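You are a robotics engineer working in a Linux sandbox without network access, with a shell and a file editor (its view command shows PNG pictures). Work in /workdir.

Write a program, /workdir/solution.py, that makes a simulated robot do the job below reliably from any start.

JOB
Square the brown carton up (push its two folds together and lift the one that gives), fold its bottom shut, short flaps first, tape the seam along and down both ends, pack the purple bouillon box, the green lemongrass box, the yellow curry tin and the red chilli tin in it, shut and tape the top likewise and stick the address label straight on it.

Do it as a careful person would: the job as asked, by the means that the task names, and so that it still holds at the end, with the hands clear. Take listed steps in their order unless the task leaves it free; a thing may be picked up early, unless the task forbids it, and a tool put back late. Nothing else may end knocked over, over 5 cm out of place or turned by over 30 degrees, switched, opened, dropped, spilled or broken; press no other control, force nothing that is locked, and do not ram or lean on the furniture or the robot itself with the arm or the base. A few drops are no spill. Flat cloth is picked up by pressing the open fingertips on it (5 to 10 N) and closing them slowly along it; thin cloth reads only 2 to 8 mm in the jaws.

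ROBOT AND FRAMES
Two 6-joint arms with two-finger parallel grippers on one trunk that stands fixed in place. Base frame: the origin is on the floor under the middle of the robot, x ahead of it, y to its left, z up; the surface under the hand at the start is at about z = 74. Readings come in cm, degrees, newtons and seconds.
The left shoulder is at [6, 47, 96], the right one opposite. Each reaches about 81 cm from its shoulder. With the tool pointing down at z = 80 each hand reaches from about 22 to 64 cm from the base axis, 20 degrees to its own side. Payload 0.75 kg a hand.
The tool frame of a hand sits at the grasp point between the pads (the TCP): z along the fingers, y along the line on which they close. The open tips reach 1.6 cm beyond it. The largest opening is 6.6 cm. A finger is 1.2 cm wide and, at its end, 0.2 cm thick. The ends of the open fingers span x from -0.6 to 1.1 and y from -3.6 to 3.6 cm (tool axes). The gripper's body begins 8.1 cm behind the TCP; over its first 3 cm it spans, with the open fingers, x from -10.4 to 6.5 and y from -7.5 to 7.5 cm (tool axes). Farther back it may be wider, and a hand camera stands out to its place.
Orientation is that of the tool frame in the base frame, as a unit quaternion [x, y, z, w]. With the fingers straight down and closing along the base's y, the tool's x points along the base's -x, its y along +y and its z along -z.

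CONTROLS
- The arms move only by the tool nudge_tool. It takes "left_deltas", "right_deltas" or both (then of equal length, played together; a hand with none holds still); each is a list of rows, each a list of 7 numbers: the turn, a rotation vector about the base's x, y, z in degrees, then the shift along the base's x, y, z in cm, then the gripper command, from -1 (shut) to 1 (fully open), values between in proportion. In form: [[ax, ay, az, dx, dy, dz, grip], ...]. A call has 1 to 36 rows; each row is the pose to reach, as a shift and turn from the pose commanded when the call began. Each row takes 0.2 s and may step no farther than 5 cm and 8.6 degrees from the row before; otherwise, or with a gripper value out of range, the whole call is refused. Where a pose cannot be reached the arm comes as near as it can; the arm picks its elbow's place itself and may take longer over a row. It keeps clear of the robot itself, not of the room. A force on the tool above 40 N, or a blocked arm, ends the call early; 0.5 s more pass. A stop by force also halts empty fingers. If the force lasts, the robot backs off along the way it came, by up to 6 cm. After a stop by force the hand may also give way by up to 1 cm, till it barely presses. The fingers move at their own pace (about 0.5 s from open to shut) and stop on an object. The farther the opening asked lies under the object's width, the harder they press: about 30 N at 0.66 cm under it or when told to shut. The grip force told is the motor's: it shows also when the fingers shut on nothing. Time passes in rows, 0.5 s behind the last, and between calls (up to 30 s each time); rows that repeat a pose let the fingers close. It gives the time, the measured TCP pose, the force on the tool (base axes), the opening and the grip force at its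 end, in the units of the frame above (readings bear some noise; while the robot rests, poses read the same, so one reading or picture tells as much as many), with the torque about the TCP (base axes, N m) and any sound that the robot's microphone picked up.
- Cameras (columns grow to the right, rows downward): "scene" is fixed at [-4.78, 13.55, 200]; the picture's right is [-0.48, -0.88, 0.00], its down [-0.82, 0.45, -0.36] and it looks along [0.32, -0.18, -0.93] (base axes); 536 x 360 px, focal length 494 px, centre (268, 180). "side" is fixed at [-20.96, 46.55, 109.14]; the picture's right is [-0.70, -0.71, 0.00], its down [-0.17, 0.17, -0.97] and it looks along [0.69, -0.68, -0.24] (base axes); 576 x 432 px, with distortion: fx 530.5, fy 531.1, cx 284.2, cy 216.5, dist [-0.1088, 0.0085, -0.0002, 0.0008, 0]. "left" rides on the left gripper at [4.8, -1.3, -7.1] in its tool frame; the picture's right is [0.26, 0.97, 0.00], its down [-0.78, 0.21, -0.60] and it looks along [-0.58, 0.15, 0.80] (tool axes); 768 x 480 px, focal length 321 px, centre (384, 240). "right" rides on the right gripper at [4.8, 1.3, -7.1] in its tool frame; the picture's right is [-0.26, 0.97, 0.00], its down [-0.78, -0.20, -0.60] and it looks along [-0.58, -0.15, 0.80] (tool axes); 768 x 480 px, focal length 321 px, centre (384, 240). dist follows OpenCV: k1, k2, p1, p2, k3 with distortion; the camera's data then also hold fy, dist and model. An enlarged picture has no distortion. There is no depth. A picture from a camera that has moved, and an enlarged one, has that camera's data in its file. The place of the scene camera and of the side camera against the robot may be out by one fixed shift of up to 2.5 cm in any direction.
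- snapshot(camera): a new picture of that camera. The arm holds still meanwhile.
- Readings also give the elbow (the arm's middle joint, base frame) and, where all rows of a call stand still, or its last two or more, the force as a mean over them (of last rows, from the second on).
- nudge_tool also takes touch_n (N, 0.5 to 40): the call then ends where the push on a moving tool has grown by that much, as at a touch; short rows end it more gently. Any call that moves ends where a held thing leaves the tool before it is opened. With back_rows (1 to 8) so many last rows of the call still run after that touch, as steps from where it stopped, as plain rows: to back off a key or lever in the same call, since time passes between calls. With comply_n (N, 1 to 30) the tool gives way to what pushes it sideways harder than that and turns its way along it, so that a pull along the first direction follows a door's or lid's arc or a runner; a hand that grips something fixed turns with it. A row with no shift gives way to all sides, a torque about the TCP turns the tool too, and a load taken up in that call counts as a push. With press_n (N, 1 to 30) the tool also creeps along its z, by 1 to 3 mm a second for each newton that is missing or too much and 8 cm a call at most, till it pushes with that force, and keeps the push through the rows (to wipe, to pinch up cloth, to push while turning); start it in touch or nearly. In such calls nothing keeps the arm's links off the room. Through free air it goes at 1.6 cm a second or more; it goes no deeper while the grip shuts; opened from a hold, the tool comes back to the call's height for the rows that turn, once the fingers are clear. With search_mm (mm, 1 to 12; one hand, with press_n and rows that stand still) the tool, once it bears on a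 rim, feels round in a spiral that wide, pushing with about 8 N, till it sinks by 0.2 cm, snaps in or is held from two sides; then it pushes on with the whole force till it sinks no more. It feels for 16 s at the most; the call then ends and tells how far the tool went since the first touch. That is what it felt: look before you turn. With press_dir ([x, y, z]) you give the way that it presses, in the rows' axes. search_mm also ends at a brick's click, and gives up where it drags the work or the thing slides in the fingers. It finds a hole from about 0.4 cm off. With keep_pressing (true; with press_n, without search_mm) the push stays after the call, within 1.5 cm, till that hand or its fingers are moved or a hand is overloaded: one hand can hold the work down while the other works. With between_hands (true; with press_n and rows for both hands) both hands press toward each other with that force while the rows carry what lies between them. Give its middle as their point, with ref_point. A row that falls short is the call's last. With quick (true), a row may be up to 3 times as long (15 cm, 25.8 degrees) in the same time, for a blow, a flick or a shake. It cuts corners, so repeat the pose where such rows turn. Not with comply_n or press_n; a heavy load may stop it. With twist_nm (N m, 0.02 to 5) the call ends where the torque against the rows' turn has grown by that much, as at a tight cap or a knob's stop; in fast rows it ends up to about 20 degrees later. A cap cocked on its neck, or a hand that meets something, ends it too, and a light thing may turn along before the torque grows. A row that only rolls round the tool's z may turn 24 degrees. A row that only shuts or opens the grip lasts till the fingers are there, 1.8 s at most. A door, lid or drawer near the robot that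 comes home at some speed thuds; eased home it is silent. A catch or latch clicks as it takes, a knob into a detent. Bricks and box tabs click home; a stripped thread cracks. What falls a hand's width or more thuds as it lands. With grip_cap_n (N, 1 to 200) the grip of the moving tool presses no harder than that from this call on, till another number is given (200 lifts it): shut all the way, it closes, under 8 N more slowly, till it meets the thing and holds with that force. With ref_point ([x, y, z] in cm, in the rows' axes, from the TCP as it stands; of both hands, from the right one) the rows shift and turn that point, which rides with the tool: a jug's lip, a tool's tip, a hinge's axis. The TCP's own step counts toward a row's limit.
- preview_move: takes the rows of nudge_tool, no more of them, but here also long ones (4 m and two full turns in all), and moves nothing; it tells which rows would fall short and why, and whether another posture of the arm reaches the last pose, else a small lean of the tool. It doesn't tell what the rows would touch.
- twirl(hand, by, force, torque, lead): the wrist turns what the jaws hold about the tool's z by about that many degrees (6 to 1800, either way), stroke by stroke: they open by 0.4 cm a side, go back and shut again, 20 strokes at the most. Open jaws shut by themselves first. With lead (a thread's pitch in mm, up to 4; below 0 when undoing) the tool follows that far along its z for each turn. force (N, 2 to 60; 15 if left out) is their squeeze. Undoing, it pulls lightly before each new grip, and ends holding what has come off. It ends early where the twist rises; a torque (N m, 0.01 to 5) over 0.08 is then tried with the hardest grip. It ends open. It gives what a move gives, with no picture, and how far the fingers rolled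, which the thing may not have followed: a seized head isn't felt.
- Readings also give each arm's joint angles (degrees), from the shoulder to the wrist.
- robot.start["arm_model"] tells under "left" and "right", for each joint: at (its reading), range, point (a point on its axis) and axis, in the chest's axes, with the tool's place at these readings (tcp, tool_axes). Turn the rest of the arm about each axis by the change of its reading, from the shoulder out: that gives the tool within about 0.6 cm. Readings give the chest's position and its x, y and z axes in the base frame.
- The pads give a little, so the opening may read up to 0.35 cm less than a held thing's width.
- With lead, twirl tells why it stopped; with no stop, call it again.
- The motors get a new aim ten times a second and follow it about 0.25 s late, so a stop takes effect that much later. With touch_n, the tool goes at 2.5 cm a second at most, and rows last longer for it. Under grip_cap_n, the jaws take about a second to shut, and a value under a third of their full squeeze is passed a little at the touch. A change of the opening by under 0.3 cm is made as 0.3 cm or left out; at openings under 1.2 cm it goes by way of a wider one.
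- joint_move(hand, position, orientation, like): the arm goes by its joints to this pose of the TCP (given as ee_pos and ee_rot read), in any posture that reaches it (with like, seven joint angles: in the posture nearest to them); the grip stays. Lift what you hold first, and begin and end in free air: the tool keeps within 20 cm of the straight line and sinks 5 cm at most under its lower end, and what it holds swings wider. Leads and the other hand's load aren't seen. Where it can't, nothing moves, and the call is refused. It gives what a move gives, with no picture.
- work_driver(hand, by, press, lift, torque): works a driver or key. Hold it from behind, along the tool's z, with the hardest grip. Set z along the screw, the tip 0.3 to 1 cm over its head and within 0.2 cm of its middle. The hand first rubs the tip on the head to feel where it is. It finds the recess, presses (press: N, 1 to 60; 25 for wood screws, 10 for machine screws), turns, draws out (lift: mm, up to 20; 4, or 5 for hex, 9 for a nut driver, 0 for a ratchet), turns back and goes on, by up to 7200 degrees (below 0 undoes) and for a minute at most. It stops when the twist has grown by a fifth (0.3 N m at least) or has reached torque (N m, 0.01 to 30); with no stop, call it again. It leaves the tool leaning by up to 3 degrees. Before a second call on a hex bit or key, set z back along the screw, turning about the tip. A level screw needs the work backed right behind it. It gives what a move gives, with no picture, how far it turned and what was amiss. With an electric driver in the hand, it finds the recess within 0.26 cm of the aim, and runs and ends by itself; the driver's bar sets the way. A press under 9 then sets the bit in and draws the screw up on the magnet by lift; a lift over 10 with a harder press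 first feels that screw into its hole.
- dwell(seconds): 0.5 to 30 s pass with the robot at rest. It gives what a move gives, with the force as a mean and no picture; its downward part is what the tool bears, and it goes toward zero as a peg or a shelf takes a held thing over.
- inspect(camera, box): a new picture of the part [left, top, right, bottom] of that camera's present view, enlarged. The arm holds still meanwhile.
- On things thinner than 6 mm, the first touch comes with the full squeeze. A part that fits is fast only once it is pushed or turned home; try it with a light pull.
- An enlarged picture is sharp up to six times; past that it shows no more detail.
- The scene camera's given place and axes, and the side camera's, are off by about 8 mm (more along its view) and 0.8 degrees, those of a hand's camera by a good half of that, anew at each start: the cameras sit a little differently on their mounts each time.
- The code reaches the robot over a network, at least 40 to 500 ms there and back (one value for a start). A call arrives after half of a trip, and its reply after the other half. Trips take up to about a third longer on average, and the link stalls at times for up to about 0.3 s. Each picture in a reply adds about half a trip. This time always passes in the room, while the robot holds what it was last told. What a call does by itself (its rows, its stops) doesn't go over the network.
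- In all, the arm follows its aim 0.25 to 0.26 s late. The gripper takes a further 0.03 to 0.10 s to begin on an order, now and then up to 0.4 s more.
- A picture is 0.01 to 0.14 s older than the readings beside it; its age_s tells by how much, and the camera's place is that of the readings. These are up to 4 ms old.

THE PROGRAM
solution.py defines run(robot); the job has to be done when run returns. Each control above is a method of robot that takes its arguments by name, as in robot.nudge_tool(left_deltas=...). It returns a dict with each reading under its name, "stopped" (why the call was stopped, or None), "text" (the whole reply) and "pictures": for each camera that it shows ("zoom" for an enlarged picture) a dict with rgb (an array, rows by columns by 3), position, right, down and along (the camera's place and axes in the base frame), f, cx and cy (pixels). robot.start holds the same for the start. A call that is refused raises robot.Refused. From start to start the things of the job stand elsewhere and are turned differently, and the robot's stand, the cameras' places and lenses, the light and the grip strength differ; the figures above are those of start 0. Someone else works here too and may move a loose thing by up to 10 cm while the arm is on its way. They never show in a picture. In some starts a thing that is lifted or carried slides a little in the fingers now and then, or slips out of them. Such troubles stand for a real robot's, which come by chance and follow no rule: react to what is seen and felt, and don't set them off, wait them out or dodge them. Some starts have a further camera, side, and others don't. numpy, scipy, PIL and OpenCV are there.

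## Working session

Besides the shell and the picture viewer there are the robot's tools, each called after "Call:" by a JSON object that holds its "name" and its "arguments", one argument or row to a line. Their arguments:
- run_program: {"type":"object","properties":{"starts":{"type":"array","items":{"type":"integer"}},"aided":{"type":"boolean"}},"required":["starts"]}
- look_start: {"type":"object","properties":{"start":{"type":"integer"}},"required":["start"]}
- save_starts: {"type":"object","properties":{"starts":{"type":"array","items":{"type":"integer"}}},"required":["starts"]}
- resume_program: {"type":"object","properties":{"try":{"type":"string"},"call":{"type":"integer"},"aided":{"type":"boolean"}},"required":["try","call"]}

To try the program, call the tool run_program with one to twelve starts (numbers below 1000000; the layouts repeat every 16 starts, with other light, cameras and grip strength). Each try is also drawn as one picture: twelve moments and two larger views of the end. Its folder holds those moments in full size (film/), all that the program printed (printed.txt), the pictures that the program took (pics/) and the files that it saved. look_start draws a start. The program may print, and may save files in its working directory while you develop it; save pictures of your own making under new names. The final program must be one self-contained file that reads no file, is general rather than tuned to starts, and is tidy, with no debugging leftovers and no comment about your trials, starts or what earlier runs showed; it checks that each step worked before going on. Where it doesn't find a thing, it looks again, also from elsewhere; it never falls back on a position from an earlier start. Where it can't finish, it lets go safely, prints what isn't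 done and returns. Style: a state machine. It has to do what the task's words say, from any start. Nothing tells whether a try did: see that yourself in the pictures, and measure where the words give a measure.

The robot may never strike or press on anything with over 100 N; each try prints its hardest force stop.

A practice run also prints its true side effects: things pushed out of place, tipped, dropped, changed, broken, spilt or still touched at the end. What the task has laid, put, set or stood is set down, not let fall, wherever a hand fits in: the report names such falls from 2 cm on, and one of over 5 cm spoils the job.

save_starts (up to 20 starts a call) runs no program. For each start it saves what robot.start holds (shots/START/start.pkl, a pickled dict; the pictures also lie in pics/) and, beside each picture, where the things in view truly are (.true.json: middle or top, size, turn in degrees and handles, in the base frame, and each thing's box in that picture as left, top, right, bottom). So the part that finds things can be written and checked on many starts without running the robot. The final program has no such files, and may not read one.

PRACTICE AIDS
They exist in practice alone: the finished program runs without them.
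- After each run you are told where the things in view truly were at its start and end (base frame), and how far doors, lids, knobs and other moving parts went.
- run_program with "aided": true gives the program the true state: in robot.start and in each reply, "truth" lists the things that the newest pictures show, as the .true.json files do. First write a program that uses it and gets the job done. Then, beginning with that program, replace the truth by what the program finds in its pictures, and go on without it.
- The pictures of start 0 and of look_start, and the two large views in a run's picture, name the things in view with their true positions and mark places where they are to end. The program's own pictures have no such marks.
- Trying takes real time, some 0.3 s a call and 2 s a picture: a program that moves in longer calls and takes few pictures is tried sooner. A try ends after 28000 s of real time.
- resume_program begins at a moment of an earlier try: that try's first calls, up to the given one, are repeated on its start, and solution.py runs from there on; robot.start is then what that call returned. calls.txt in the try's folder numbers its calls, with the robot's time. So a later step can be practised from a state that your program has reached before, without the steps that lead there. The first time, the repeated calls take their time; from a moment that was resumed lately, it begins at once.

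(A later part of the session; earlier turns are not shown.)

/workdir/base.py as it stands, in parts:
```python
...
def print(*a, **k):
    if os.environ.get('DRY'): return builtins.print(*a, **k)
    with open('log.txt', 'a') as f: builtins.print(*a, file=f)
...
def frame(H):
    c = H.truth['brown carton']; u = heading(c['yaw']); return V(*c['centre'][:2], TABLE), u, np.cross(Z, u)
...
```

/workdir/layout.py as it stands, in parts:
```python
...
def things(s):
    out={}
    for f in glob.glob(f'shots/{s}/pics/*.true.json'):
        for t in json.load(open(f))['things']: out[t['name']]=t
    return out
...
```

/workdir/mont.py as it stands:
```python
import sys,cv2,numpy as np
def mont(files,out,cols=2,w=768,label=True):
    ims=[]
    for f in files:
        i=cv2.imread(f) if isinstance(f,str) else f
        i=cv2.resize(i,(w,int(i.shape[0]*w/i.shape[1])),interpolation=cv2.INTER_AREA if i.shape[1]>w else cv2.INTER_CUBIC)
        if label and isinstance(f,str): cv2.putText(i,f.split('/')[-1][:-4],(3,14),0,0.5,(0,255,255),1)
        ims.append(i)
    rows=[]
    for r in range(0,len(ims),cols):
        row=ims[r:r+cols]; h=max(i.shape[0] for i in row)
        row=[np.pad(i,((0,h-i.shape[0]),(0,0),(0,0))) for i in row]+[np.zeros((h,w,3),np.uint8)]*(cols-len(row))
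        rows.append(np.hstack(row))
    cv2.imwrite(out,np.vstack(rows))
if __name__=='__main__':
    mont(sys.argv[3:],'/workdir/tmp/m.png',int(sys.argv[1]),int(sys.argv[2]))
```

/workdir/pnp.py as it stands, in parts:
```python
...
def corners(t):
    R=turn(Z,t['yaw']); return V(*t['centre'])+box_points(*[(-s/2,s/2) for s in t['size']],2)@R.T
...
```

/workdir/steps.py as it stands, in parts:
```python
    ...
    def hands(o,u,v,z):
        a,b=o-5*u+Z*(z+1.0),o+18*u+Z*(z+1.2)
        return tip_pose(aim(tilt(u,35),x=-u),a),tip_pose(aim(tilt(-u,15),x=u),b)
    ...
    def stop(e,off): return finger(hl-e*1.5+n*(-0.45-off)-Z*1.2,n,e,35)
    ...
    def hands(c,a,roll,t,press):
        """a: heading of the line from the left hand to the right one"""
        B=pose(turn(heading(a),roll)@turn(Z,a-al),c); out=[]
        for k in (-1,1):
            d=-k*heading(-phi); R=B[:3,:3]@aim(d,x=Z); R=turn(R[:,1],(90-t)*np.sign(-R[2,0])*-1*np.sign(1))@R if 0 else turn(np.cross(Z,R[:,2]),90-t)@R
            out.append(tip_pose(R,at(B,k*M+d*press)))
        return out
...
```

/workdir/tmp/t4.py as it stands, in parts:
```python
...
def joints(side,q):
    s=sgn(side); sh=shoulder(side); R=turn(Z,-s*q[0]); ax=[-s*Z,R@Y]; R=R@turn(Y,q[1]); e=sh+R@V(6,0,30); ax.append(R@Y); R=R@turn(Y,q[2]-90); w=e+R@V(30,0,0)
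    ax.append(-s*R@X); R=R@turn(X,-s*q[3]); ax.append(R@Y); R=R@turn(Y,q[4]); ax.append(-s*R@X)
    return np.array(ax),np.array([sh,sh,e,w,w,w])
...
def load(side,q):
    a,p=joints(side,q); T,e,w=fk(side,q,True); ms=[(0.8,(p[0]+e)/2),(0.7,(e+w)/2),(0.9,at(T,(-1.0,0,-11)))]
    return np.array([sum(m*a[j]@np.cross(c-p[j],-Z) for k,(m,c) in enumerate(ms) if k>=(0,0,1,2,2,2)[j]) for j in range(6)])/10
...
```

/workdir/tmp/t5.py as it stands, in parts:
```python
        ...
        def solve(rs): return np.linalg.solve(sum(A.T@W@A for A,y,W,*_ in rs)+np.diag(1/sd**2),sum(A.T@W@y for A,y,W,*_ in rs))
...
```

```bash
mkdir -p /workdir/src && cd /workdir/src && cat > p1_geometry.py <<'E'
"""Erects a carton, tapes its bottom, packs it, tapes its top and labels it.

Lengths are in cm and angles in degrees; a pose is a 4 x 4 matrix in the base frame.
The job is a state machine (class Job). It first calibrates both arms and the scene
camera against the flat carton and then works from models fitted to the pictures.
"""
import cv2
import numpy as np
from scipy.spatial.transform import Rotation

X, Y, Z = np.eye(3)
TABLE = 74.0
TIP = 1.6
OPEN = 6.6


class Trouble(Exception):
    """A step did not work."""


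# ------------------------------------------------------------------ geometry

def V(*values):
    return np.array(values, float)


def norm(v):
    return float(np.linalg.norm(v))


def unit(v):
    return np.asarray(v, float) / max(norm(v), 1e-9)


def sind(a):
    return np.sin(np.radians(a))


def cosd(a):
    return np.cos(np.radians(a))


def wrap(a):
    return (a + 180) % 360 - 180


def heading(a):
    return V(cosd(a), sind(a), 0)


def bearing(v):
    return float(np.degrees(np.arctan2(v[1], v[0])))


def tilt(toward, a):
    """Straight down, swung by a toward a level direction."""
    return unit(toward) * sind(a) - Z * cosd(a)


def turn(axis, a):
    x, y, z = unit(axis)
    K = np.array([[0, -z, y], [z, 0, -x], [-y, x, 0]])
    return np.eye(3) + sind(a) * K + (1 - cosd(a)) * K @ K


def spin(v):
    return turn(v, norm(v))


def rotvec(R):
    return np.degrees(Rotation.from_matrix(R).as_rotvec())


def aim(z, x):
    """Axes with this z, and with x as near as can be to the given one."""
    z = unit(z)
    y = unit(np.cross(z, x))
    return np.column_stack([np.cross(y, z), y, z])


def pose(R=np.eye(3), p=(0, 0, 0)):
    T = np.eye(4)
    T[:3, :3], T[:3, 3] = R, p
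    return T


def on_table(x, y, yaw):
    return pose(turn(Z, yaw), (x, y, TABLE))


def tip_pose(R, p, side=0.0):
    """Tool pose that puts the fingertip at tool y = side on the point p."""
    return pose(R, p - R @ V(0, side, TIP))


def nudged(x, pivot):
    """The motion by the shift x[:3] and the rotation vector x[3:6] about a pivot."""
    R = spin(x[3:6])
    return pose(R, pivot + x[:3] - R @ pivot)


def inv(T):
    return pose(T[:3, :3].T, -T[:3, :3].T @ T[:3, 3])


def at(T, p):
    return np.asarray(p, float) @ T[:3, :3].T + T[:3, 3]


def shifted(T, d):
    return pose(T[:3, :3], T[:3, 3] + d)


def blend(A, B, t):
    return pose(spin(rotvec(B[:3, :3] @ A[:3, :3].T) * t) @ A[:3, :3], A[:3, 3] * (1 - t) + B[:3, 3] * t)


def gap(A, B):
    """Distance and angle between two poses."""
    cosine = (np.trace(B[:3, :3] @ A[:3, :3].T) - 1) / 2
    return V(norm(A[:3, 3] - B[:3, 3]), np.degrees(np.arccos(np.clip(cosine, -1, 1))))


def steps_between(A, B, cm, deg):
    return max(1, int(np.ceil(max(gap(A, B) / (cm, deg)) - 1e-6)))


def dense(poses, cm=3.0, deg=8.0):
    out = poses[:1]
    for A, B in zip(poses, poses[1:]):
        n = steps_between(A, B, cm, deg)
        out += [blend(A, B, (k + 1) / n) for k in range(n)]
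    return out


def grid(x, y, z, n=2):
    """Points that fill a box; with n = 2 its corners."""
    return np.stack(np.meshgrid(*[np.linspace(*r, n) for r in (x, y, z)]), -1).reshape(-1, 3)


def drum(x, y, radius, z):
    """Corners of an upright cylinder."""
    return np.array([heading(a) * radius + (x, y, h) for a in range(0, 360, 20) for h in z])


def block(T, x, y, z):
    """An obstacle: the ranges x, y and z in the frame T."""
    ranges = np.array([x, y, z], float)
    return inv(T @ pose(p=ranges.mean(1))), np.diff(ranges)[:, 0] / 2


def distance(blocks, points):
    """Signed distance of each point from the nearest block."""
    out = np.full(len(points), 99.0)
    for T, half in blocks:
        d = np.abs(at(T, points)) - half
        out = np.minimum(out, np.linalg.norm(np.maximum(d, 0), axis=1) + np.minimum(d.max(1), 0))
    return out
E
cat > p2_arms.py <<'E'


# ---------------------------------------------------------------------- arms

LIMITS = np.array([[-175, 175], [-104, 70], [24, 178], [-175, 175], [-105, 126], [-175, 175]], float)
UPPER_ARM, FOREARM, HAND = np.hypot(6, 30), 30.0, 20.0
ELBOW_KINK = np.degrees(np.arctan2(6, 30))
TOOL_AXES = np.column_stack([-Z, Y, X])
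PARKED = V(-40, -25, 120, 0, 50, 0)
FURNITURE = [block(np.eye(4), (-50, 150), (-150, 150), (0, TABLE)),
             block(np.eye(4), (-30, 19), (-150, 150), (0, 85))]


def hand_points(sign, width):
    """Points on the fingers, their rail, the wrist, the camera and its counterpart (tool frame)."""
    fingers = [(sx * (0.55 + 0.33 * d if d < 7 else 2.0), sy * (width / 2 + y), TIP - d)
               for d in (0, 1.5, 3, 4.5, 6.4, 8.5) for sx in (1, -1) for sy in (1, -1)
               for y in (0.07 * max(0, d - 1.5), min(2.6, 0.2 + 0.37 * d))]
    return np.vstack([fingers, grid((-3, 2.7), (-7.5, 7.5), (-11, -8.1), 4), grid((-3.5, 2), (-2.5, 2.5), (-22, -11), 3),
                      grid((4.3, 6.5), (-1.3 * sign - 1.2, -1.3 * sign + 1.2), (-9.5, -7)),
                      grid((-11.5, -5), (-2.3, 2.3), (-14, -9), 3)])


class Arm:
    """One arm. All of its poses and joint angles are true ones: the readings plus the calibrated offsets."""

    def __init__(self, hands, side):
        self.hands, self.side, self.sign = hands, side, 1 if side == 'left' else -1
        self.shoulder = V(6, 47 * self.sign, 96)
        self.offset = np.zeros(6)
        self.shapes = [hand_points(self.sign, w) for w in range(8)]
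        self.held = np.zeros((0, 3))
        self.jaws = OPEN
        # Per big joint: the way it last ran, its sag and dead band, and the doubt about those two.
        self.way = np.zeros(3)
        self.slack = np.array([[0, 0.12], [-0.5, 0.65], [-0.2, 0.38]])
        self.doubt = np.array([np.diag(d) for d in ((0.05, 0.005), (0.2, 0.05), (0.2, 0.03))])

    def read(self, reply):
        self.reading = np.delete(V(*reply[self.side + '_joint angles']), 2)
        self.read_pose = pose(Rotation.from_quat(reply[self.side + '_ee_rot']).as_matrix(), reply[self.side + '_ee_pos'])
        self.force = V(*reply[self.side + '_wrist_force'])
        self.width = reply[self.side + '_grip_width']

    def resume(self):
        """Take the present pose as the commanded one, as the robot does after a stop."""
        self.command, self.goal, self.way = self.read_pose, self.pose, np.zeros(3)

    @property
    def q(self):
        return self.reading + self.offset

    @property
    def pose(self):
        return self.correction(self.reading, self.offset) @ self.read_pose

    @property
    def tip(self):
        return at(self.pose, (0, 0, TIP))

    @property
    def lag(self):
        return self.goal[:3, 3] - self.pose[:3, 3]

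    def correction(self, reading, offset):
        return self.forward(reading + offset) @ inv(self.forward(reading))

    def chain(self, q):
        """Tool pose, elbow and wrist."""
        R = turn(Z, -self.sign * q[0]) @ turn(Y, q[1])
        elbow = self.shoulder + R @ V(6, 0, 30)
        R = R @ turn(Y, q[2] - 90)
        wrist = elbow + R[:, 0] * FOREARM
        R = R @ turn(X, -self.sign * q[3]) @ turn(Y, q[4]) @ turn(X, -self.sign * q[5])
        return pose(R @ TOOL_AXES, wrist + R[:, 0] * HAND), elbow, wrist

    def forward(self, q):
        return self.chain(q)[0]

    def postures(self, T):
        """Both wrist postures for a pose; out of reach the elbow lies beyond its limit."""
        w = T[:3, 3] - HAND * T[:3, 2] - self.shoulder
        d = np.clip(norm(w), 5, UPPER_ARM + FOREARM - 0.02)
        corner = lambda a, b, c: np.degrees(np.arccos((a * a + b * b - c * c) / (2 * a * b)))
        q1 = bearing((w[2], np.hypot(w[0], w[1]))) - corner(UPPER_ARM, d, FOREARM) - ELBOW_KINK
        q2 = 180 - corner(UPPER_ARM, FOREARM, d) + ELBOW_KINK
        R = (turn(Z, bearing(w)) @ turn(Y, q1 + q2 - 90)).T @ T[:3, :3] @ TOOL_AXES.T
        bend = np.degrees(np.arccos(np.clip(R[0, 0], -1, 1)))
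        return [V(-self.sign * bearing(w), q1, q2, -self.sign * bearing((-f * R[2, 0], f * R[1, 0])), f * bend,
                  -self.sign * bearing((f * R[0, 2], f * R[0, 1]))) for f in (1, -1)]

    def margin(self, q):
        """Degrees to the nearest joint limit or to the straight wrist."""
        q = q - self.offset
        return min((q - LIMITS[:, 0]).min(), (LIMITS[:, 1] - q).min(), abs(q[4]) - 6)

    def track(self, poses, q):
        """The joint angles that carry on from q through the poses."""
        out = []
        for T in poses:
            q = q + min((wrap(p - q) for p in self.postures(T)), key=lambda d: np.abs(d).sum())
            out.append(q)
        return out

    def plan(self, path):
        """The margin and the first joint angles of the best posture for a path."""
        poses = dense(path)
        ways = [(min(map(self.margin, self.track(poses, q))), q) for q in self.postures(path[0])]
        return max(ways, key=lambda w: min(w[0], 10) - np.abs(w[1] - self.q).sum() / 200)

    def choose(self, options, path_of):
        """Of several options the one whose path is followed best."""
        def worth(option):
            margin, q = self.plan(path_of(option))
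            return min(margin, 12) - np.abs(q - self.q).sum() / 100
        return max(options, key=worth)

    def body(self, q, width=None):
        """Points on the arm and on what it holds, and their radii."""
        T, elbow, wrist = self.chain(q)
        t = np.linspace(0, 1, 8)[:, None]
        links = np.vstack([wrist + t * (elbow - wrist), wrist + t[:3] * (T[:3, 3] - wrist), elbow + t[:5] * (self.shoulder - elbow)])
        hand = np.vstack([self.shapes[int(np.clip(round(self.width if width is None else width), 0, 7))], self.held])
        return np.vstack([at(T, hand), links]), np.r_[np.zeros(len(hand)), np.full(len(links), 3.5)]

    def lead(self, path):
        """Commands that carry the joints through their dead band onto the wanted poses."""
        track, out = self.track([self.goal] + path, self.q), []
        for before, q in zip(track, track[1:]):
            self.way = np.clip(self.way + (q - before)[:3] / 0.08, -1, 1)
            T = self.forward(q - self.offset + np.r_[self.slack[:, 0] + self.slack[:, 1] * self.way, 0, 0, 0])
            last = out[-1] if out else self.command
            out.append(blend(last, T, 1 / max(1, *gap(last, T) / (4.9, 8.4))))
        return out

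    def learn(self, before):
        """Update sag and dead band from where a free move came to rest."""
        now = self.postures(self.read_pose)[0]
        miss = self.postures(self.command)[0] - now
        for j in range(3):
            h = V(1, self.way[j])
            error = miss[j] - h @ self.slack[j]
            if abs(h[1]) == 1 and (self.reading[j] - before[j]) * h[1] > 0.3 and abs(error) < 1.2:
                P = self.doubt[j] + np.diag([0.02, 0.0005])
                gain = P @ h / (h @ P @ h + 0.04)
                self.slack[j] += gain * error
                self.doubt[j] = P - np.outer(gain, h @ P)

    def move(self, path, jaws=None, **how):
        self.hands.move({self: path}, {} if jaws is None else {self: jaws}, **how)

    def shift(self, d, **how):
        self.move(shifted(self.goal, d), **how)

    def grip(self, jaws, hold=1, **how):
        self.move(self.goal, jaws, hold=hold, loaded=True, **how)

    def settle(self, T, times=2):
        """Correct the goal until the hand truly stands at T."""
        for _ in range(times):
            error = T[:3, 3] - self.pose[:3, 3]
            if norm(error) > 0.12:
                self.shift(0.8 * error, loaded=True)

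    def feel(self, d, most, step=0.35):
        """Step along d until the hand stays behind; gives its pose at the touch."""
        behind = np.clip(self.lag @ d, -0.2, 0.2)
        for _ in range(int(most / step) + 1):
            last = self.pose[:3, 3]
            self.shift(d * step, loaded=True)
            if (self.pose[:3, 3] - last) @ d < step / 2 and (self.lag @ d - behind > 0.45 or -self.force @ d > 11):
                return self.pose
        raise Trouble('felt nothing where a surface should be')

    def swing(self, q, splits=2):
        """Go to a posture by the joints."""
        T, like = self.forward(q - self.offset), np.insert(q - self.offset, 2, 0)
        try:
            reply = self.hands.call('joint_move', hand=self.side, position=T[:3, 3].tolist(), like=like.tolist(),
                                    orientation=Rotation.from_matrix(T[:3, :3]).as_quat().tolist())
        except self.hands.robot.Refused:
            if not splits:
                raise Trouble('the arm found no way') from None
            for x in ((self.q + q) / 2, q):
                self.swing(x, splits - 1)
            return
        self.resume()
        self.doubt[:, 0, 0] += (0.02, 0.4, 0.2)
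        if reply['stopped']:
            raise Trouble(reply['stopped'])
        self.command = T

    def travel(self, q):
        for x in self.hands.route(self, q):
            self.swing(x)

    def goto(self, path):
        """Go to the first pose of a path, clear of everything, in a posture that can follow the rest."""
        margin, q = self.plan(path)
        if margin < 0:
            raise Trouble(f'out of the {self.side} arm\'s reach')
        self.travel(q)


class Hands:
    """Both arms, and the obstacles that they keep clear of."""

    def __init__(self, robot):
        self.robot, self.obstacles = robot, {}
        self.arms = self.left, self.right = Arm(self, 'left'), Arm(self, 'right')
        for arm in self.arms:
            arm.read(robot.start)
            arm.resume()

    def call(self, name, **args):
        reply = getattr(self.robot, name)(**args)
        for arm in self.arms:
            if arm.side + '_ee_pos' in reply:
                arm.read(reply)
        return reply

    def play(self, paths, jaws=None, loaded=False, carrying=False, **options):
        """One row per pose. loaded: the hands bear on something. carrying: losing a held thing is trouble."""
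        n = max(map(len, paths.values()))
        padded = lambda rows: (list(rows) + [rows[-1]] * n)[:n]
        paths = {arm: padded(path) for arm, path in paths.items()}
        jaws = {arm: padded(np.atleast_1d((jaws or {}).get(arm, arm.jaws))) for arm in paths}
        first, restarts, heard = 0, 0, ''
        while first < n:
            last, rows, before = min(n, first + 36), {}, {arm: arm.reading for arm in paths}
            for arm, path in paths.items():
                C, led = arm.command, arm.lead(path[first:last])
                rows[arm.side + '_deltas'] = [
                    np.r_[rotvec(T[:3, :3] @ C[:3, :3].T), T[:3, 3] - C[:3, 3], np.clip(2 * w / OPEN - 1, -1, 1)].tolist()
                    for T, w in zip(led, jaws[arm][first:last])]
                arm.command, arm.goal, arm.jaws = led[-1], path[last - 1], jaws[arm][last - 1]
            reply = self.call('nudge_tool', **rows, **options)
            stopped, heard = reply['stopped'], heard + reply['text']
            for arm in paths:
                if stopped or 'short' in reply['text']:
                    arm.resume()
                elif not loaded:
                    arm.learn(before[arm])
            if stopped:
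                if carrying or restarts > 1 or 'held thing' not in stopped:
                    raise Trouble(stopped)
                restarts += 1
                last = min(range(first, last), key=lambda i: sum(gap(paths[arm][i], arm.pose) @ (1, 0.25) for arm in paths))
            first = last
        self.heard = heard

    def move(self, goals, jaws=None, cm=3.0, deg=6.5, hold=1, **how):
        """Straight through each hand's waypoints, all hands in step."""
        goals = {arm: [arm.goal] + (g if isinstance(g, list) else [g]) for arm, g in goals.items()}
        for arm in jaws or {}:
            goals.setdefault(arm, [arm.goal, arm.goal])
        paths = {arm: [] for arm in goals}
        for i in range(max(map(len, goals.values())) - 1):
            legs = {arm: (g[min(i, len(g) - 1)], g[min(i + 1, len(g) - 1)]) for arm, g in goals.items()}
            n = max(steps_between(A, B, cm, deg) for A, B in legs.values())
            for arm, (A, B) in legs.items():
                paths[arm] += [blend(A, B, (k + 1) / n) for k in range(n)]
        self.play({arm: path + path[-1:] * hold for arm, path in paths.items()}, jaws, **how)

    def blocks(self, skip=()):
        return [b for name, blocks in self.obstacles.items() if name not in skip for b in blocks]

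    def room(self, arm, q, skip=(), width=None):
        """Clearance of a posture from the furniture and the things."""
        points, radii = arm.body(q, width)
        return (distance(FURNITURE + self.blocks(skip), points) - radii).min()

    def route(self, arm, b, want=3.0):
        """Joint waypoints to the posture b that keep clear of everything, the other arm included."""
        other = self.left if arm is self.right else self.right
        peer, peer_radii = (x[::2] for x in other.body(other.q))
        blocks, a = FURNITURE + self.blocks(), arm.q

        def room(q):
            points, radii = arm.body(q)
            apart = np.linalg.norm(points[::2, None] - peer, axis=2) - radii[::2, None] - peer_radii
            return min((distance(blocks, points) - radii).min(), apart.min() - 2)

        def clear(p, q, room_p, room_q):
            A, B = arm.forward(p)[:3, 3], arm.forward(q)[:3, 3]
            n = int(np.abs((q - p) * (1, 1, 1, 0.4, 0.5, 0.3)).max() / 3) + 2
            for t in sorted(np.arange(1, n) / n, key=lambda t: abs(t - 0.5)):
                x = p + (q - p) * t
                P = arm.forward(x)[:3, 3]
                if P[2] < min(A[2], B[2]) - 4 or norm(P - A - (B - A) * t) > 16:
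                    return False
                if room(x) < min(want, room_p - 0.3 + 8 * t, room_q - 0.3 + 8 * (1 - t)):
                    return False
            return True

        ends = room(a), room(b)
        if clear(a, b, *ends):
            return [b]
        rng, trees = np.random.default_rng(0), ([[a]], [[b]])
        for k in range(500):
            x = a + (b - a) * rng.uniform() + rng.normal(0, (14, 12, 14, 20, 20, 20)) * (0.5 + k / 150) - (8, 12, 0, 0, 0, 0)
            if arm.margin(x) < 4 or room(x) < want + 0.5:
                continue
            links = []
            for tree, end in zip(trees, ends):
                near = sorted(tree[1:], key=lambda way: np.abs(way[-1] - x).sum())[:3]
                links.append(next((way for way in tree[:1] + near if clear(way[-1], x, end if len(way) == 1 else 9, 9)), None))
            if all(links):
                return links[0][1:] + [x] + links[1][::-1]
            for tree, way in zip(trees, links):
                if way:
                    tree.append(way + [x])
        raise Trouble(f'no free way for the {arm.side} arm')
E
cat > p3_vision.py <<'E'


# -------------------------------------------------------------------- vision

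# Colours in the plane of log(R/G) and log(G/B): direction, spread and full strength.
HUES = dict(card=(58, 20, 0.38), tape=(62, 12, 0.8), yellow=(80, 11, 0.9), green=(125, 25, 0.55),
            red=(8, 20, 0.8), purple=(-64, 28, 0.42))


def table_white(rgb):
    """The colour of the grey table top: the commonest bright tone that is nearly neutral."""
    p = cv2.blur(rgb, (3, 3))[::3, ::3].reshape(-1, 3) + 1.0
    p = p[p.mean(1) >= np.median(p.mean(1))]
    chroma, middle, white = np.log(p[:, :2] / p[:, 1:]), np.zeros(2), np.median(p, 0)
    for radius in (0.35, 0.2, 0.1, 0.06):
        near = np.linalg.norm(chroma - middle, axis=1) < radius
        if near.sum() > 20:
            middle, white = np.median(chroma[near], 0), np.median(p[near], 0)
    return white


def sample(image, uv):
    flat = uv.astype(np.float32).reshape(len(uv), -1, 2)
    return cv2.remap(image, flat[..., 0], flat[..., 1], cv2.INTER_LINEAR).reshape(uv.shape[:-1])


class View:
    """A picture and its camera; colours are taken relative to the table."""

    def __init__(self, picture, white):
        self.rgb, self.f, self.centre = picture['rgb'], picture['f'], V(picture['cx'], picture['cy']) - 0.5
        self.camera = pose(np.column_stack([picture[k] for k in ('right', 'down', 'along')]), picture['position'])
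        self.size = V(*self.rgb.shape[1::-1])
        p = (cv2.GaussianBlur(self.rgb.astype(np.float32), (0, 0), 0.7) / white + 0.03).astype(np.float32)
        a, b = np.log(p[..., 0] / p[..., 1]), np.log(p[..., 1] / p[..., 2])
        self.light, self.hue, self.chroma = p.mean(2), np.degrees(np.arctan2(b, a)), np.hypot(a, b)
        self.dark = ((self.light < 0.45) & (self.chroma < 0.15) | (self.light < 0.09)).astype(np.float32)

    def tint(self, colour):
        """How strongly each pixel shows a colour, from 0 to 1."""
        if colour == 'paper':
            return np.clip((self.light - 0.45) / 0.7, 0, 1) * (self.chroma < 0.2)
        hue, spread, full = HUES[colour]
        strength = np.clip(self.chroma / full * 2 - 1.2, 0, 0.8) / 0.8 if colour == 'tape' else np.clip(self.chroma / full, 0, 1)
        return strength * np.clip(2 - np.abs(wrap(self.hue - hue)) / spread, 0, 1)

    def local(self, points):
        return at(inv(self.camera), points)

    def flat(self, points):
        return self.centre + self.f * points[..., :2] / np.maximum(points[..., 2:], 1e-3)

    def pixel(self, points):
        return self.flat(self.local(points))

    def shows(self, points):
        """Which points lie in the picture with no dark part of the robot on them."""
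        uv = self.pixel(points)
        return ((uv > 2) & (uv < self.size - 3)).all(-1) & (sample(self.dark, uv) < 0.3)

    def outlines(self, solids):
        """Per convex solid (camera frame): its outline's pixels, and its corners as blends of the solid's."""
        out = {}
        for k, P in enumerate(solids):
            front, eye = P[:, 2] > 0.5, np.eye(len(P))
            W = [eye[i] for i in np.flatnonzero(front)]
            W += [eye[i] + (eye[j] - eye[i]) * (P[i, 2] - 0.5) / (P[i, 2] - P[j, 2])
                  for i in np.flatnonzero(front) for j in np.flatnonzero(~front)]
            if len(W) > 2:
                uv = self.flat(np.array(W) @ P)
                order = cv2.convexHull(uv.astype(np.float32), returnPoints=False)[:, 0]
                out[k] = uv[order], np.array(W)[order]
        return out

    def rim(self, solids):
        """Points on the solids' common silhouette: solid, blend of its corners, pixel, outward normal, pixels per mm."""
        cover, rows = np.zeros(self.light.shape, np.uint8), []
        for k, (uv, W) in self.outlines(solids).items():
            cv2.fillConvexPoly(cover, np.round(uv * 8).astype(np.int32), 1, cv2.LINE_8, 3)
            depth = W @ solids[k][:, 2]
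            for i in range(len(uv)):
                a, d = uv[i - 1], uv[i] - uv[i - 1] + 1e-9
                ends = np.sort([(4 - a) / d, (self.size - 5 - a) / d], axis=0)
                lo, hi = max(0, *ends[0]), min(1, *ends[1])
                n = int(norm(d) * (hi - lo) / max(3, 0.4 * self.f / max(depth[i - 1], depth[i], 12)) + 0.5)
                if n > 0:
                    t = (lo + (hi - lo) * (np.arange(n) + 0.5) / n)[:, None]
                    near = (1 - t) / depth[i - 1] + t / depth[i]
                    s = t / depth[i] / near
                    rows.append((np.full(n, k), W[i - 1] * (1 - s) + W[i] * s, a + t * d,
                                 np.tile(unit([d[1], -d[0]]), (n, 1)), 0.1 * self.f * near[:, 0]))
        if not rows:
            return None
        which, W, uv, normal, scale = map(np.concatenate, zip(*rows))
        across = np.maximum(scale, 1)[:, None, None] * normal[:, None] * V(2, 4.5, -2.5)[:, None]
        inside = sample(cover.astype(np.float32), uv[:, None] + across)
        keep = (inside[:, :2].max(1) < 0.3) & (inside[:, 2] > 0.5) & (scale < 8)
        return [x[keep] for x in (which, W, uv, normal, scale)] if keep.any() else None


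def find_edges(tint, dark, uv, step, reach):
    """After how many steps outward the colour ends, whether it does so against a free background,
    and whether the starting point is hidden."""
    w, rows = max(2, reach // 5), np.arange(len(uv))
    line = uv[:, None] + step[:, None] * np.arange(-reach - w - 1, reach + w + 2)[:, None]
    dark = sample(dark, line)
    colour, shade = (np.cumsum(np.pad(x, ((0, 0), (1, 0))), axis=1) for x in (sample(tint, line), dark))
    drop = (2 * colour[:, w:-w] - colour[:, :-2 * w] - colour[:, 2 * w:]) / w
    blocked = shade[:, 2 * w:] - shade[:, w:-w] > 0.4 * w
    offset = np.arange(drop.shape[1]) - reach - 1.5
    i = np.argmax((drop * ~blocked * np.exp(-0.5 * (offset / reach) ** 2))[:, 1:-1], axis=1) + 1
    a, b, c = drop[rows, i - 1], drop[rows, i], drop[rows, i + 1]
    good = (b > 0.33) & (b >= a) & (b >= c) & ~blocked[rows, i] & (dark[rows, i + 2 * w] < 0.5)
    return offset[i] + 0.5 * (a - c) / np.minimum(a - 2 * b + c, -1e-3), good, dark[:, reach + w - 2:reach + w + 6].max(1) > 0.5


class Fit:
    """Fits the silhouette of model(x), a list of convex solids, to a colour in some views.

    spread holds the prior deviations, or the covariance, of x; reach is how far the rim is sought, in mm.
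    share is the part of the visible rim that was found, count the number of its points."""

    def __init__(self, views, colour, model, start, spread, reach, tolerance=2.5):
        start, spread = np.array(start, float), np.asarray(spread, float)
        self.x, self.cov = start.copy(), spread if spread.ndim == 2 else np.diag(spread ** 2)
        self.share, self.count, prior = 0.0, 0, np.linalg.inv(self.cov)
        images = [(view, view.tint(colour), view.dark * (colour != 'paper')) for view in views]
        reaches = [reach] + [int(max(5, reach * 0.62 ** k)) for k in range(int(np.log(max(reach, 5) / 5) / 0.478) + 3)]
        for reach in reaches:
            variants = [np.array(model(self.x + d)) for d in np.vstack([0 * start, 0.01 * np.eye(len(start))])]
            parts = [p for p in (self.measure(*image, variants, reach) for image in images) if p]
            if not parts:
                self.share, self.count = 0.0, 0
                return
            J, found, good, hidden = map(np.concatenate, zip(*parts))
            step = np.zeros(len(start))
            for scale in (1.0, 0.6, 0.4, 0.3):
                weight = good / (1 + ((found - J @ step) / (scale * reach)) ** 2) ** 2 / max(2.0, reach / 3) ** 2
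                self.cov = np.linalg.inv(J.T * weight @ J + prior)
                step = self.cov @ (J.T * weight @ found + prior @ (start - self.x))
            self.x += step
            hit = good & (np.abs(found - J @ step) < tolerance)
            self.count, self.share = int(hit.sum()), hit.sum() / max(1, (hit | ~hidden).sum())

    @staticmethod
    def measure(view, tint, dark, variants, reach):
        """Per rim point: its motion with each parameter and its distance to the edge (mm), and find_edges' flags."""
        rim = view.rim(view.local(variants[0]))
        if rim is None:
            return None
        which, W, uv, normal, scale = rim
        stride = np.maximum(scale, 0.6)
        found, good, hidden = find_edges(tint, dark, uv, normal * stride[:, None], reach)
        across = np.array([np.sum(view.pixel(np.einsum('nk,nkj->nj', W, S[which])) * normal, 1) for S in variants])
        return ((across[1:] - across[0]) / 0.01 / scale).T, found * stride / scale, good, hidden


def search(view, colour, solids, level, region, yaws, around=None):
    """Slide the solids' footprint over a level; gives its best contrast, x, y and yaw in the region (x0, x1, y0, y1)."""
    k = 3.0
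    r = int(k * (max(np.linalg.norm(S[:, :2], axis=1).max() for S in solids + (around or [])) + 2))
    xs, ys = (np.arange(lo * k - r, hi * k + r) / k for lo, hi in (region[:2], region[2:]))
    image = sample(view.tint(colour), view.pixel(np.stack(np.meshgrid(xs, ys, [level]), -1)[:, :, 0]))

    def footprint(shapes, yaw):
        mask = np.zeros((2 * r + 1, 2 * r + 1), np.uint8)
        for S in shapes:
            cv2.fillConvexPoly(mask, cv2.convexHull(np.round((S @ turn(Z, yaw).T)[:, :2] * k + r).astype(np.int32)), 1)
        return mask

    best = []
    for yaw in yaws:
        inside = footprint(solids, yaw)
        ring = (footprint(around, yaw) if around else cv2.dilate(inside, cv2.getStructuringElement(cv2.MORPH_ELLIPSE, (11, 11)))) & (1 - inside)
        score = cv2.matchTemplate(image, (inside / inside.sum() - ring / ring.sum()).astype(np.float32), cv2.TM_CCORR)
        row, column = np.unravel_index(score.argmax(), score.shape)
        best.append((float(score.max()), xs[column + r], ys[row + r], yaw))
    return max(best)


class Eyes:
    """The cameras. errors holds what calibration finds: the scene camera's shift and turn, then for each arm
    its joint offsets and its camera's shift and turn on the mount, then the flat carton's x, y and yaw."""

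    def __init__(self, hands):
        self.hands, pictures = hands, hands.robot.start['pictures']
        self.white = {name: table_white(pictures[name]['rgb']) for name in ('scene', 'left', 'right')}
        self.overview = View(pictures['scene'], self.white['scene'])
        self.errors = np.zeros(33)
        self.doubt = np.diag(np.r_[[1.8] * 3, [0.6] * 3, ([2.0] * 6 + [0.3] * 3 + [0.4] * 3) * 2, 5, 5, 5] ** 2)

    def true_camera(self, view, errors):
        if view.arm is None:
            return nudged(errors, view.given[:3, 3]) @ view.given
        own = errors[6:18] if view.arm.side == 'left' else errors[18:30]
        return view.arm.correction(view.reading, own[:6]) @ view.given @ nudged(own[6:], np.zeros(3))

    def view(self, picture, arm=None):
        view = View(picture, self.white[arm.side if arm else 'scene'])
        view.given, view.arm, view.reading = view.camera, arm, arm and arm.reading
        view.camera = self.true_camera(view, self.errors)
        return view

    def hand(self, arm):
        return self.view(self.hands.call('snapshot', camera=arm.side)['pictures'][arm.side], arm)

    def scene(self, points=None, border=5.0):
        """The scene camera's picture, enlarged on the points if there are any."""
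        if points is None:
            return self.view(self.hands.call('snapshot', camera='scene')['pictures']['scene'])
        whole, points = self.overview, np.reshape(points, (-1, 3))
        uv, pad = whole.pixel(points), border * whole.f / whole.local(points)[:, 2].min()
        half = whole.size * np.clip(((np.ptp(uv, axis=0) / 2 + pad) / whole.size).max(), 1 / 12, 0.5)
        middle = np.clip((uv.min(0) + uv.max(0)) / 2, half, whole.size - half)
        box = [int(round(c)) for c in np.r_[middle - half, middle + half]]
        return self.view(self.hands.call('inspect', camera='scene', box=box)['pictures']['zoom'])

    def calibrate(self, view, solids):
        """Refine the errors from one more picture of the flat carton; tells whether it fitted."""
        def model(x):
            camera = nudged(x[33:], view.camera[:3, 3]) @ self.true_camera(view, x)
            return at(view.camera @ inv(camera) @ on_table(*x[30:33]), solids)
        view.camera = self.true_camera(view, self.errors)
        doubt = np.diag(np.r_[np.zeros(33), [0.08] * 3, [0.15] * 3] ** 2)
        doubt[:33, :33] = self.doubt
        unsure = view.arm is None or np.trace(self.doubt[6:12, 6:12] if view.arm.side == 'left' else self.doubt[18:24, 18:24]) > 12
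        fit = Fit([view], 'card', model, np.r_[self.errors, np.zeros(6)], doubt, 70 if unsure else 25)
        if fit.share < 0.7 or fit.count < 60:
            return False
        self.errors, self.doubt = fit.x[:33], fit.cov[:33, :33]
        self.overview.camera = self.true_camera(self.view_of_overview, self.errors)
        for arm, offset in zip(self.hands.arms, (self.errors[6:12], self.errors[18:24])):
            arm.offset = offset
            arm.goal = arm.pose
        return True
E
python3 - <<'E'
s=open('p3_vision.py').read()
s=s.replace("""        self.overview = View(pictures['scene'], self.white['scene'])
        self.errors = np.zeros(33)
""","""        self.errors = np.zeros(33)
        self.overview = self.view(pictures['scene'])
""").replace("self.true_camera(self.view_of_overview, self.errors)","self.true_camera(self.overview, self.errors)")
open('p3_vision.py','w').write(s)
E
cat > p4_things.py <<'E'


# -------------------------------------------------------------------- things

BOARD = 0.35
FRONT, RIGHT, BACK, LEFT = range(4)
CUBE = grid((0, 1), (0, 1), (0, 1))
DIM = [0.35, 7.6, 7.5, 0.0]


def carton_solids(square, upper, lower):
    """Walls and flaps in the front wall's frame: x along it, y from the upper flaps to the lower ones, z inward.
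    square is the angle between the walls; a flap's angle is 0 when open and 90 when shut."""
    across, corner, out = V(cosd(square), 0, sind(square)), V(-11, 0, BOARD / 2), []
    for k, (d, length) in enumerate(((X, 22), (across, 15), (-X, 22), (-across, 15))):
        outward, (half, flap) = V(d[2], 0, -d[0]), ((5.1, DIM[1]), (4.72, DIM[2]))[k % 2]
        out.append(corner - Y * half - d * DIM[3] + CUBE @ np.array([d * (length + 2 * DIM[3]), Y * 2 * half, outward * BOARD]))
        for end, a in ((-Y, upper[k]), (Y, lower[k])):
            along, face = end * cosd(a) - outward * sind(a), outward * cosd(a) + end * sind(a)
            hinge = corner + end * half + (outward - face) * BOARD / 2 + d * DIM[0]
            out.append(hinge + CUBE @ np.array([d * (length - 2 * DIM[0]), along * flap, face * BOARD]))
        corner = corner + d * length
    return np.array(out)
E
cd .. && cat > lib.py <<'E'
"""exec the parts into one namespace: from lib import *"""
import glob,os,sys,pickle,json,time
for _f in sorted(glob.glob('/workdir/src/p*.py')): exec(compile(open(_f).read(),_f,'exec'),globals())
np.set_printoptions(precision=2,suppress=True,linewidth=170)
def load_pic(path):
    p=json.load(open(path.replace('.png','.json'))); p={k:(np.array(v,float) if isinstance(v,list) else v) for k,v in p.items()}
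    p['rgb']=cv2.imread(path)[...,::-1].copy(); return p
def drawn(view,solids,colour=None):
    im=np.ascontiguousarray(view.rgb[...,::-1]); S=view.local(np.array(solids))
    for uv,W in view.outlines(S).values(): cv2.polylines(im,[np.round(uv*8).astype(np.int32)],True,(255,200,0),1,cv2.LINE_AA,3)
    r=colour and view.rim(S)
    if r:
        st=np.maximum(r[4],.6); f,g,h=find_edges(view.tint(colour),view.dark*(colour!='paper'),r[2],r[3]*st[:,None],5); hit=g&(np.abs(f*st/r[4])<2.5)
        for p,a,b in zip(r[2],hit,h):
            if a or not b: cv2.circle(im,tuple(np.round(p).astype(int).tolist()),2,(0,255,0) if a else (0,0,255),-1)
    return im
E
cat > tmp/t6.py <<'E'
import sys; sys.path.insert(0,'/workdir')
from lib import *
import lib
class Rb: pass
def setup(s):
    truth,data=pickle.load(open(f'/workdir/runs/075_start{s}/data.pkl','rb')); rb=Rb(); rb.start=dict(data[0][2],pictures={k:next(p for c,p,r in data if c==k) for k in('scene','left','right')})
    H=Hands(rb); E=Eyes(H)
    def view(i):
        c,p,r=data[i]; arm=getattr(H,c,None)
        if arm: arm.read(r)
        return E.view(p,arm)
    return truth,data,H,E,view
def flat(): return carton_solids(2,[0]*4,[0]*4)+Z*BOARD/2
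if __name__=='__main__':
  for s in (19,20,24,31):
    res=[]
    for k in (22,8,6,4):
        truth,data,H,E,view=setup(s); c=truth['brown carton']; t0=time.time()
        sc=search(view(0),'card',[flat().reshape(-1,3)],74.8,(20,65,-40,15),range(-178,0,4)); E.errors[30:]=sc[1:]; ok=[E.calibrate(view(1),flat())]
        for arm in H.arms[::-1]:
            idx=[i for i,d in enumerate(data) if d[0]==arm.side]; Q=np.array([data[i][2][arm.side+'_joint angles'] for i in idx])*V(1,1,0,1,.6,1,.3); ch=[int(np.argmin(np.linalg.norm(Q-Q.mean(0),axis=1)))]
            while len(ch)<min(k,len(idx)): ch.append(int(np.argmax(np.linalg.norm(Q[:,None]-Q[ch],axis=2).min(1))))
            ok+=[E.calibrate(view(idx[j]),flat()) for j in ch]
        tips=[at(a.forward(q+a.offset),(0,0,TIP)) for a in H.arms for q in (V(45,30,80,0,70,40),V(60,35,86,-80,30,19),V(30,10,128,70,54,-12))]
        P=V(42,-14,90); cam=E.overview.camera@inv(E.overview.given); res.append((np.array(tips),at(cam,P)))
        print(s,k,f'{time.time()-t0:.1f}s',sum(ok),len(ok),'sc',round(sc[0],2),'carton',E.errors[30:]-V(*c['centre'][:2],c['yaw']),'tips',np.linalg.norm(res[-1][0]-res[0][0],axis=1),'scene',res[-1][1]-res[0][1],*(['mounts',E.errors[12:18],E.errors[24:30]] if k==22 else []))
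E
python3 tmp/t6.py
```

```text
19 22 6.4s 43 45 sc 0.82 carton [ 0.08 -0.16  0.2 ] tips [0. 0. 0. 0. 0. 0.] scene [0. 0. 0.] mounts [-0.36  0.16  0.37  0.07 -0.41 -0.16] [-0.25  0.13  0.29  0.74 -0.44 -0.26]
19 8 2.5s 16 17 sc 0.82 carton [ 0.05 -0.13  0.15] tips [0.1  0.09 0.1  0.09 0.12 0.06] scene [-0.03  0.03  0.  ]
19 6 1.9s 12 13 sc 0.82 carton [ 0.09 -0.2   0.17] tips [0.04 0.04 0.06 0.15 0.19 0.09] scene [ 0.   -0.04 -0.  ]
19 4 1.4s 8 9 sc 0.82 carton [ 0.15 -0.26  0.23] tips [0.05 0.04 0.03 0.29 0.37 0.22] scene [ 0.07 -0.1  -0.  ]
20 22 6.1s 33 45 sc 0.83 carton [-0.15 -0.16  0.38] tips [0. 0. 0. 0. 0. 0.] scene [0. 0. 0.] mounts [-0.09 -0.67  0.59  0.2  -0.36 -0.35] [ 0.06 -0.26  0.42 -0.23 -0.18 -0.33]
20 8 2.4s 12 17 sc 0.83 carton [ 0.04 -0.26  0.11] tips [0.1  0.1  0.1  0.19 0.27 0.16] scene [ 0.15 -0.12 -0.  ]
20 6 1.9s 9 13 sc 0.83 carton [ 0.01 -0.34  0.  ] tips [0.2  0.2  0.23 0.25 0.36 0.17] scene [ 0.11 -0.2  -0.  ]
20 4 1.4s 6 9 sc 0.83 carton [-0.18 -0.22  0.52] tips [1.11 2.13 0.92 0.24 0.29 0.15] scene [-0.01 -0.06 -0.  ]
24 22 6.0s 34 45 sc 0.78 carton [ 0.4   0.15 -0.12] tips [0. 0. 0. 0. 0. 0.] scene [0. 0. 0.] mounts [ 0.36 -0.2  -0.01  0.1  -0.17 -0.21] [ 0.12  0.08  0.73  0.12 -0.03 -0.13]
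24 8 2.3s 13 17 sc 0.78 carton [ 0.43 -0.   -0.41] tips [0.1  0.2  0.07 0.13 0.19 0.08] scene [-0.04 -0.14 -0.  ]
24 6 1.7s 9 13 sc 0.78 carton [ 0.34 -0.04 -0.38] tips [0.15 0.28 0.12 0.18 0.25 0.11] scene [-0.12 -0.18  0.  ]
24 4 1.3s 5 9 sc 0.78 carton [ 0.26  0.34 -0.21] tips [0.16 0.15 0.22 0.62 0.78 0.47] scene [-0.15  0.19 -0.  ]
31 22 6.0s 41 45 sc 0.87 carton [ 0.48 -0.51 -0.06] tips [0. 0. 0. 0. 0. 0.] scene [0. 0. 0.] mounts [ 0.36  0.15  0.67  0.28 -0.49 -0.3 ] [ 0.   -0.24  0.59 -0.12 -0.33 -0.34]
31 8 2.4s 15 17 sc 0.87 carton [ 0.41 -0.51 -0.11] tips [0.08 0.11 0.06 0.07 0.09 0.07] scene [-0.08  0.01 -0.  ]
31 6 1.9s 10 13 sc 0.87 carton [ 0.44 -0.64 -0.3 ] tips [0.61 0.64 0.59 0.09 0.14 0.07] scene [-0.08 -0.1  -0.  ]
31 4 1.3s 8 9 sc 0.87 carton [ 0.35 -0.51 -0.24] tips [0.44 0.53 0.33 0.13 0.16 0.12] scene [-0.15  0.02 -0.  ]
```

```bash
cd /workdir && cat > tmp/t7.py <<'E'
import sys; sys.path.insert(0,'/workdir/tmp')
from t6 import *
tiles=[]
for s in (19,20,24,31):
    truth,data,H,E,view=setup(s); c=truth['brown carton']; E.errors[30:]=(*c['centre'][:2],c['yaw']); idx=[1]+list(range(4,len(data)))
    for i in idx: E.calibrate(view(i),flat())
    D0=V(0.35,7.6,7.5,0.0); p=np.r_[E.errors,D0]; info=np.linalg.inv(np.diag(np.r_[np.sqrt(np.diag(Eyes(H).doubt)),[.5]*4]**2)); vs=[view(i) for i in idx]; mis=[]
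    P=np.linalg.inv(info); p0=np.r_[np.zeros(30),E.errors[30:],D0]; g=info@(p0-p); sh=[]
    for v in vs:
        def model(x):
            DIM[:]=x[33:37]; cam=nudged(x[37:],v.camera[:3,3])@E.true_camera(v,x); return at(v.camera@inv(cam)@on_table(*x[30:33]),flat())
        pr=np.diag(np.r_[[1]*37,[.08]*3,[.15]*3]**2.); f=Fit([v],'card',model,np.r_[p,np.zeros(6)],pr,10); sh.append(f.share)
        I=np.linalg.inv(f.cov[:37,:37]); info+=I-np.eye(37); g+=I@(f.x[:37]-p)
        if f.share<0.7 and len(tiles)<4 and s!=19: tiles.append(drawn(v,model(f.x),'card'))
        if v.arm: mis.append(gap(v.arm.forward(v.reading),v.given@inv(v.given)@pose(Rotation.from_quat(data[idx[vs.index(v)]][2][v.arm.side+'_ee_rot']).as_matrix(),data[idx[vs.index(v)]][2][v.arm.side+'_ee_pos'])))
    p=p+np.linalg.solve(info,g); print(s,p[33:],np.sqrt(np.diag(np.linalg.inv(info)))[33:],'carton',p[30:33]-V(*c['centre'][:2],c['yaw']),'mounts',p[12:18],p[24:30],'fk',np.max(mis,0),np.percentile(sh,(10,50))); DIM[:]=D0
for i,t in enumerate(tiles): cv2.imwrite(f'/workdir/tmp/a{i}.png',t)
E
rm tmp/a?.png; python3 tmp/t7.py; python3 mont.py 2 640 tmp/a?.png
```

```text
19 [0.35 7.54 7.58 0.03] [0.03 0.02 0.02 0.03] carton [-0.05 -0.09  0.24] mounts [-0.38  0.23  0.37  0.15 -0.37 -0.1 ] [-0.3   0.07  0.29  0.64 -0.39 -0.22] fk [0.14 1.02] [0.89 0.95]
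20 [0.33 7.53 7.57 0.03] [0.03 0.02 0.02 0.03] carton [-0.34 -0.13  0.34] mounts [-0.12 -0.57  0.6   0.36 -0.24 -0.26] [ 0.04 -0.3   0.35 -0.33 -0.13 -0.29] fk [0.12 1.14] [0.51 0.95]
24 [0.35 7.51 7.56 0.03] [0.03 0.02 0.02 0.03] carton [ 0.09  0.11 -0.17] mounts [ 0.33 -0.15 -0.01  0.17 -0.13 -0.19] [ 0.1   0.06  0.64  0.09 -0.05 -0.08] fk [0.11 1.02] [0.55 0.88]
31 [0.32 7.53 7.6  0.03] [0.03 0.02 0.02 0.03] carton [ 0.35 -0.42 -0.1 ] mounts [ 0.26  0.17  0.55  0.31 -0.34 -0.21] [ 0.01 -0.28  0.63 -0.2  -0.32 -0.31] fk [0.13 0.94] [0.75 0.98]
```

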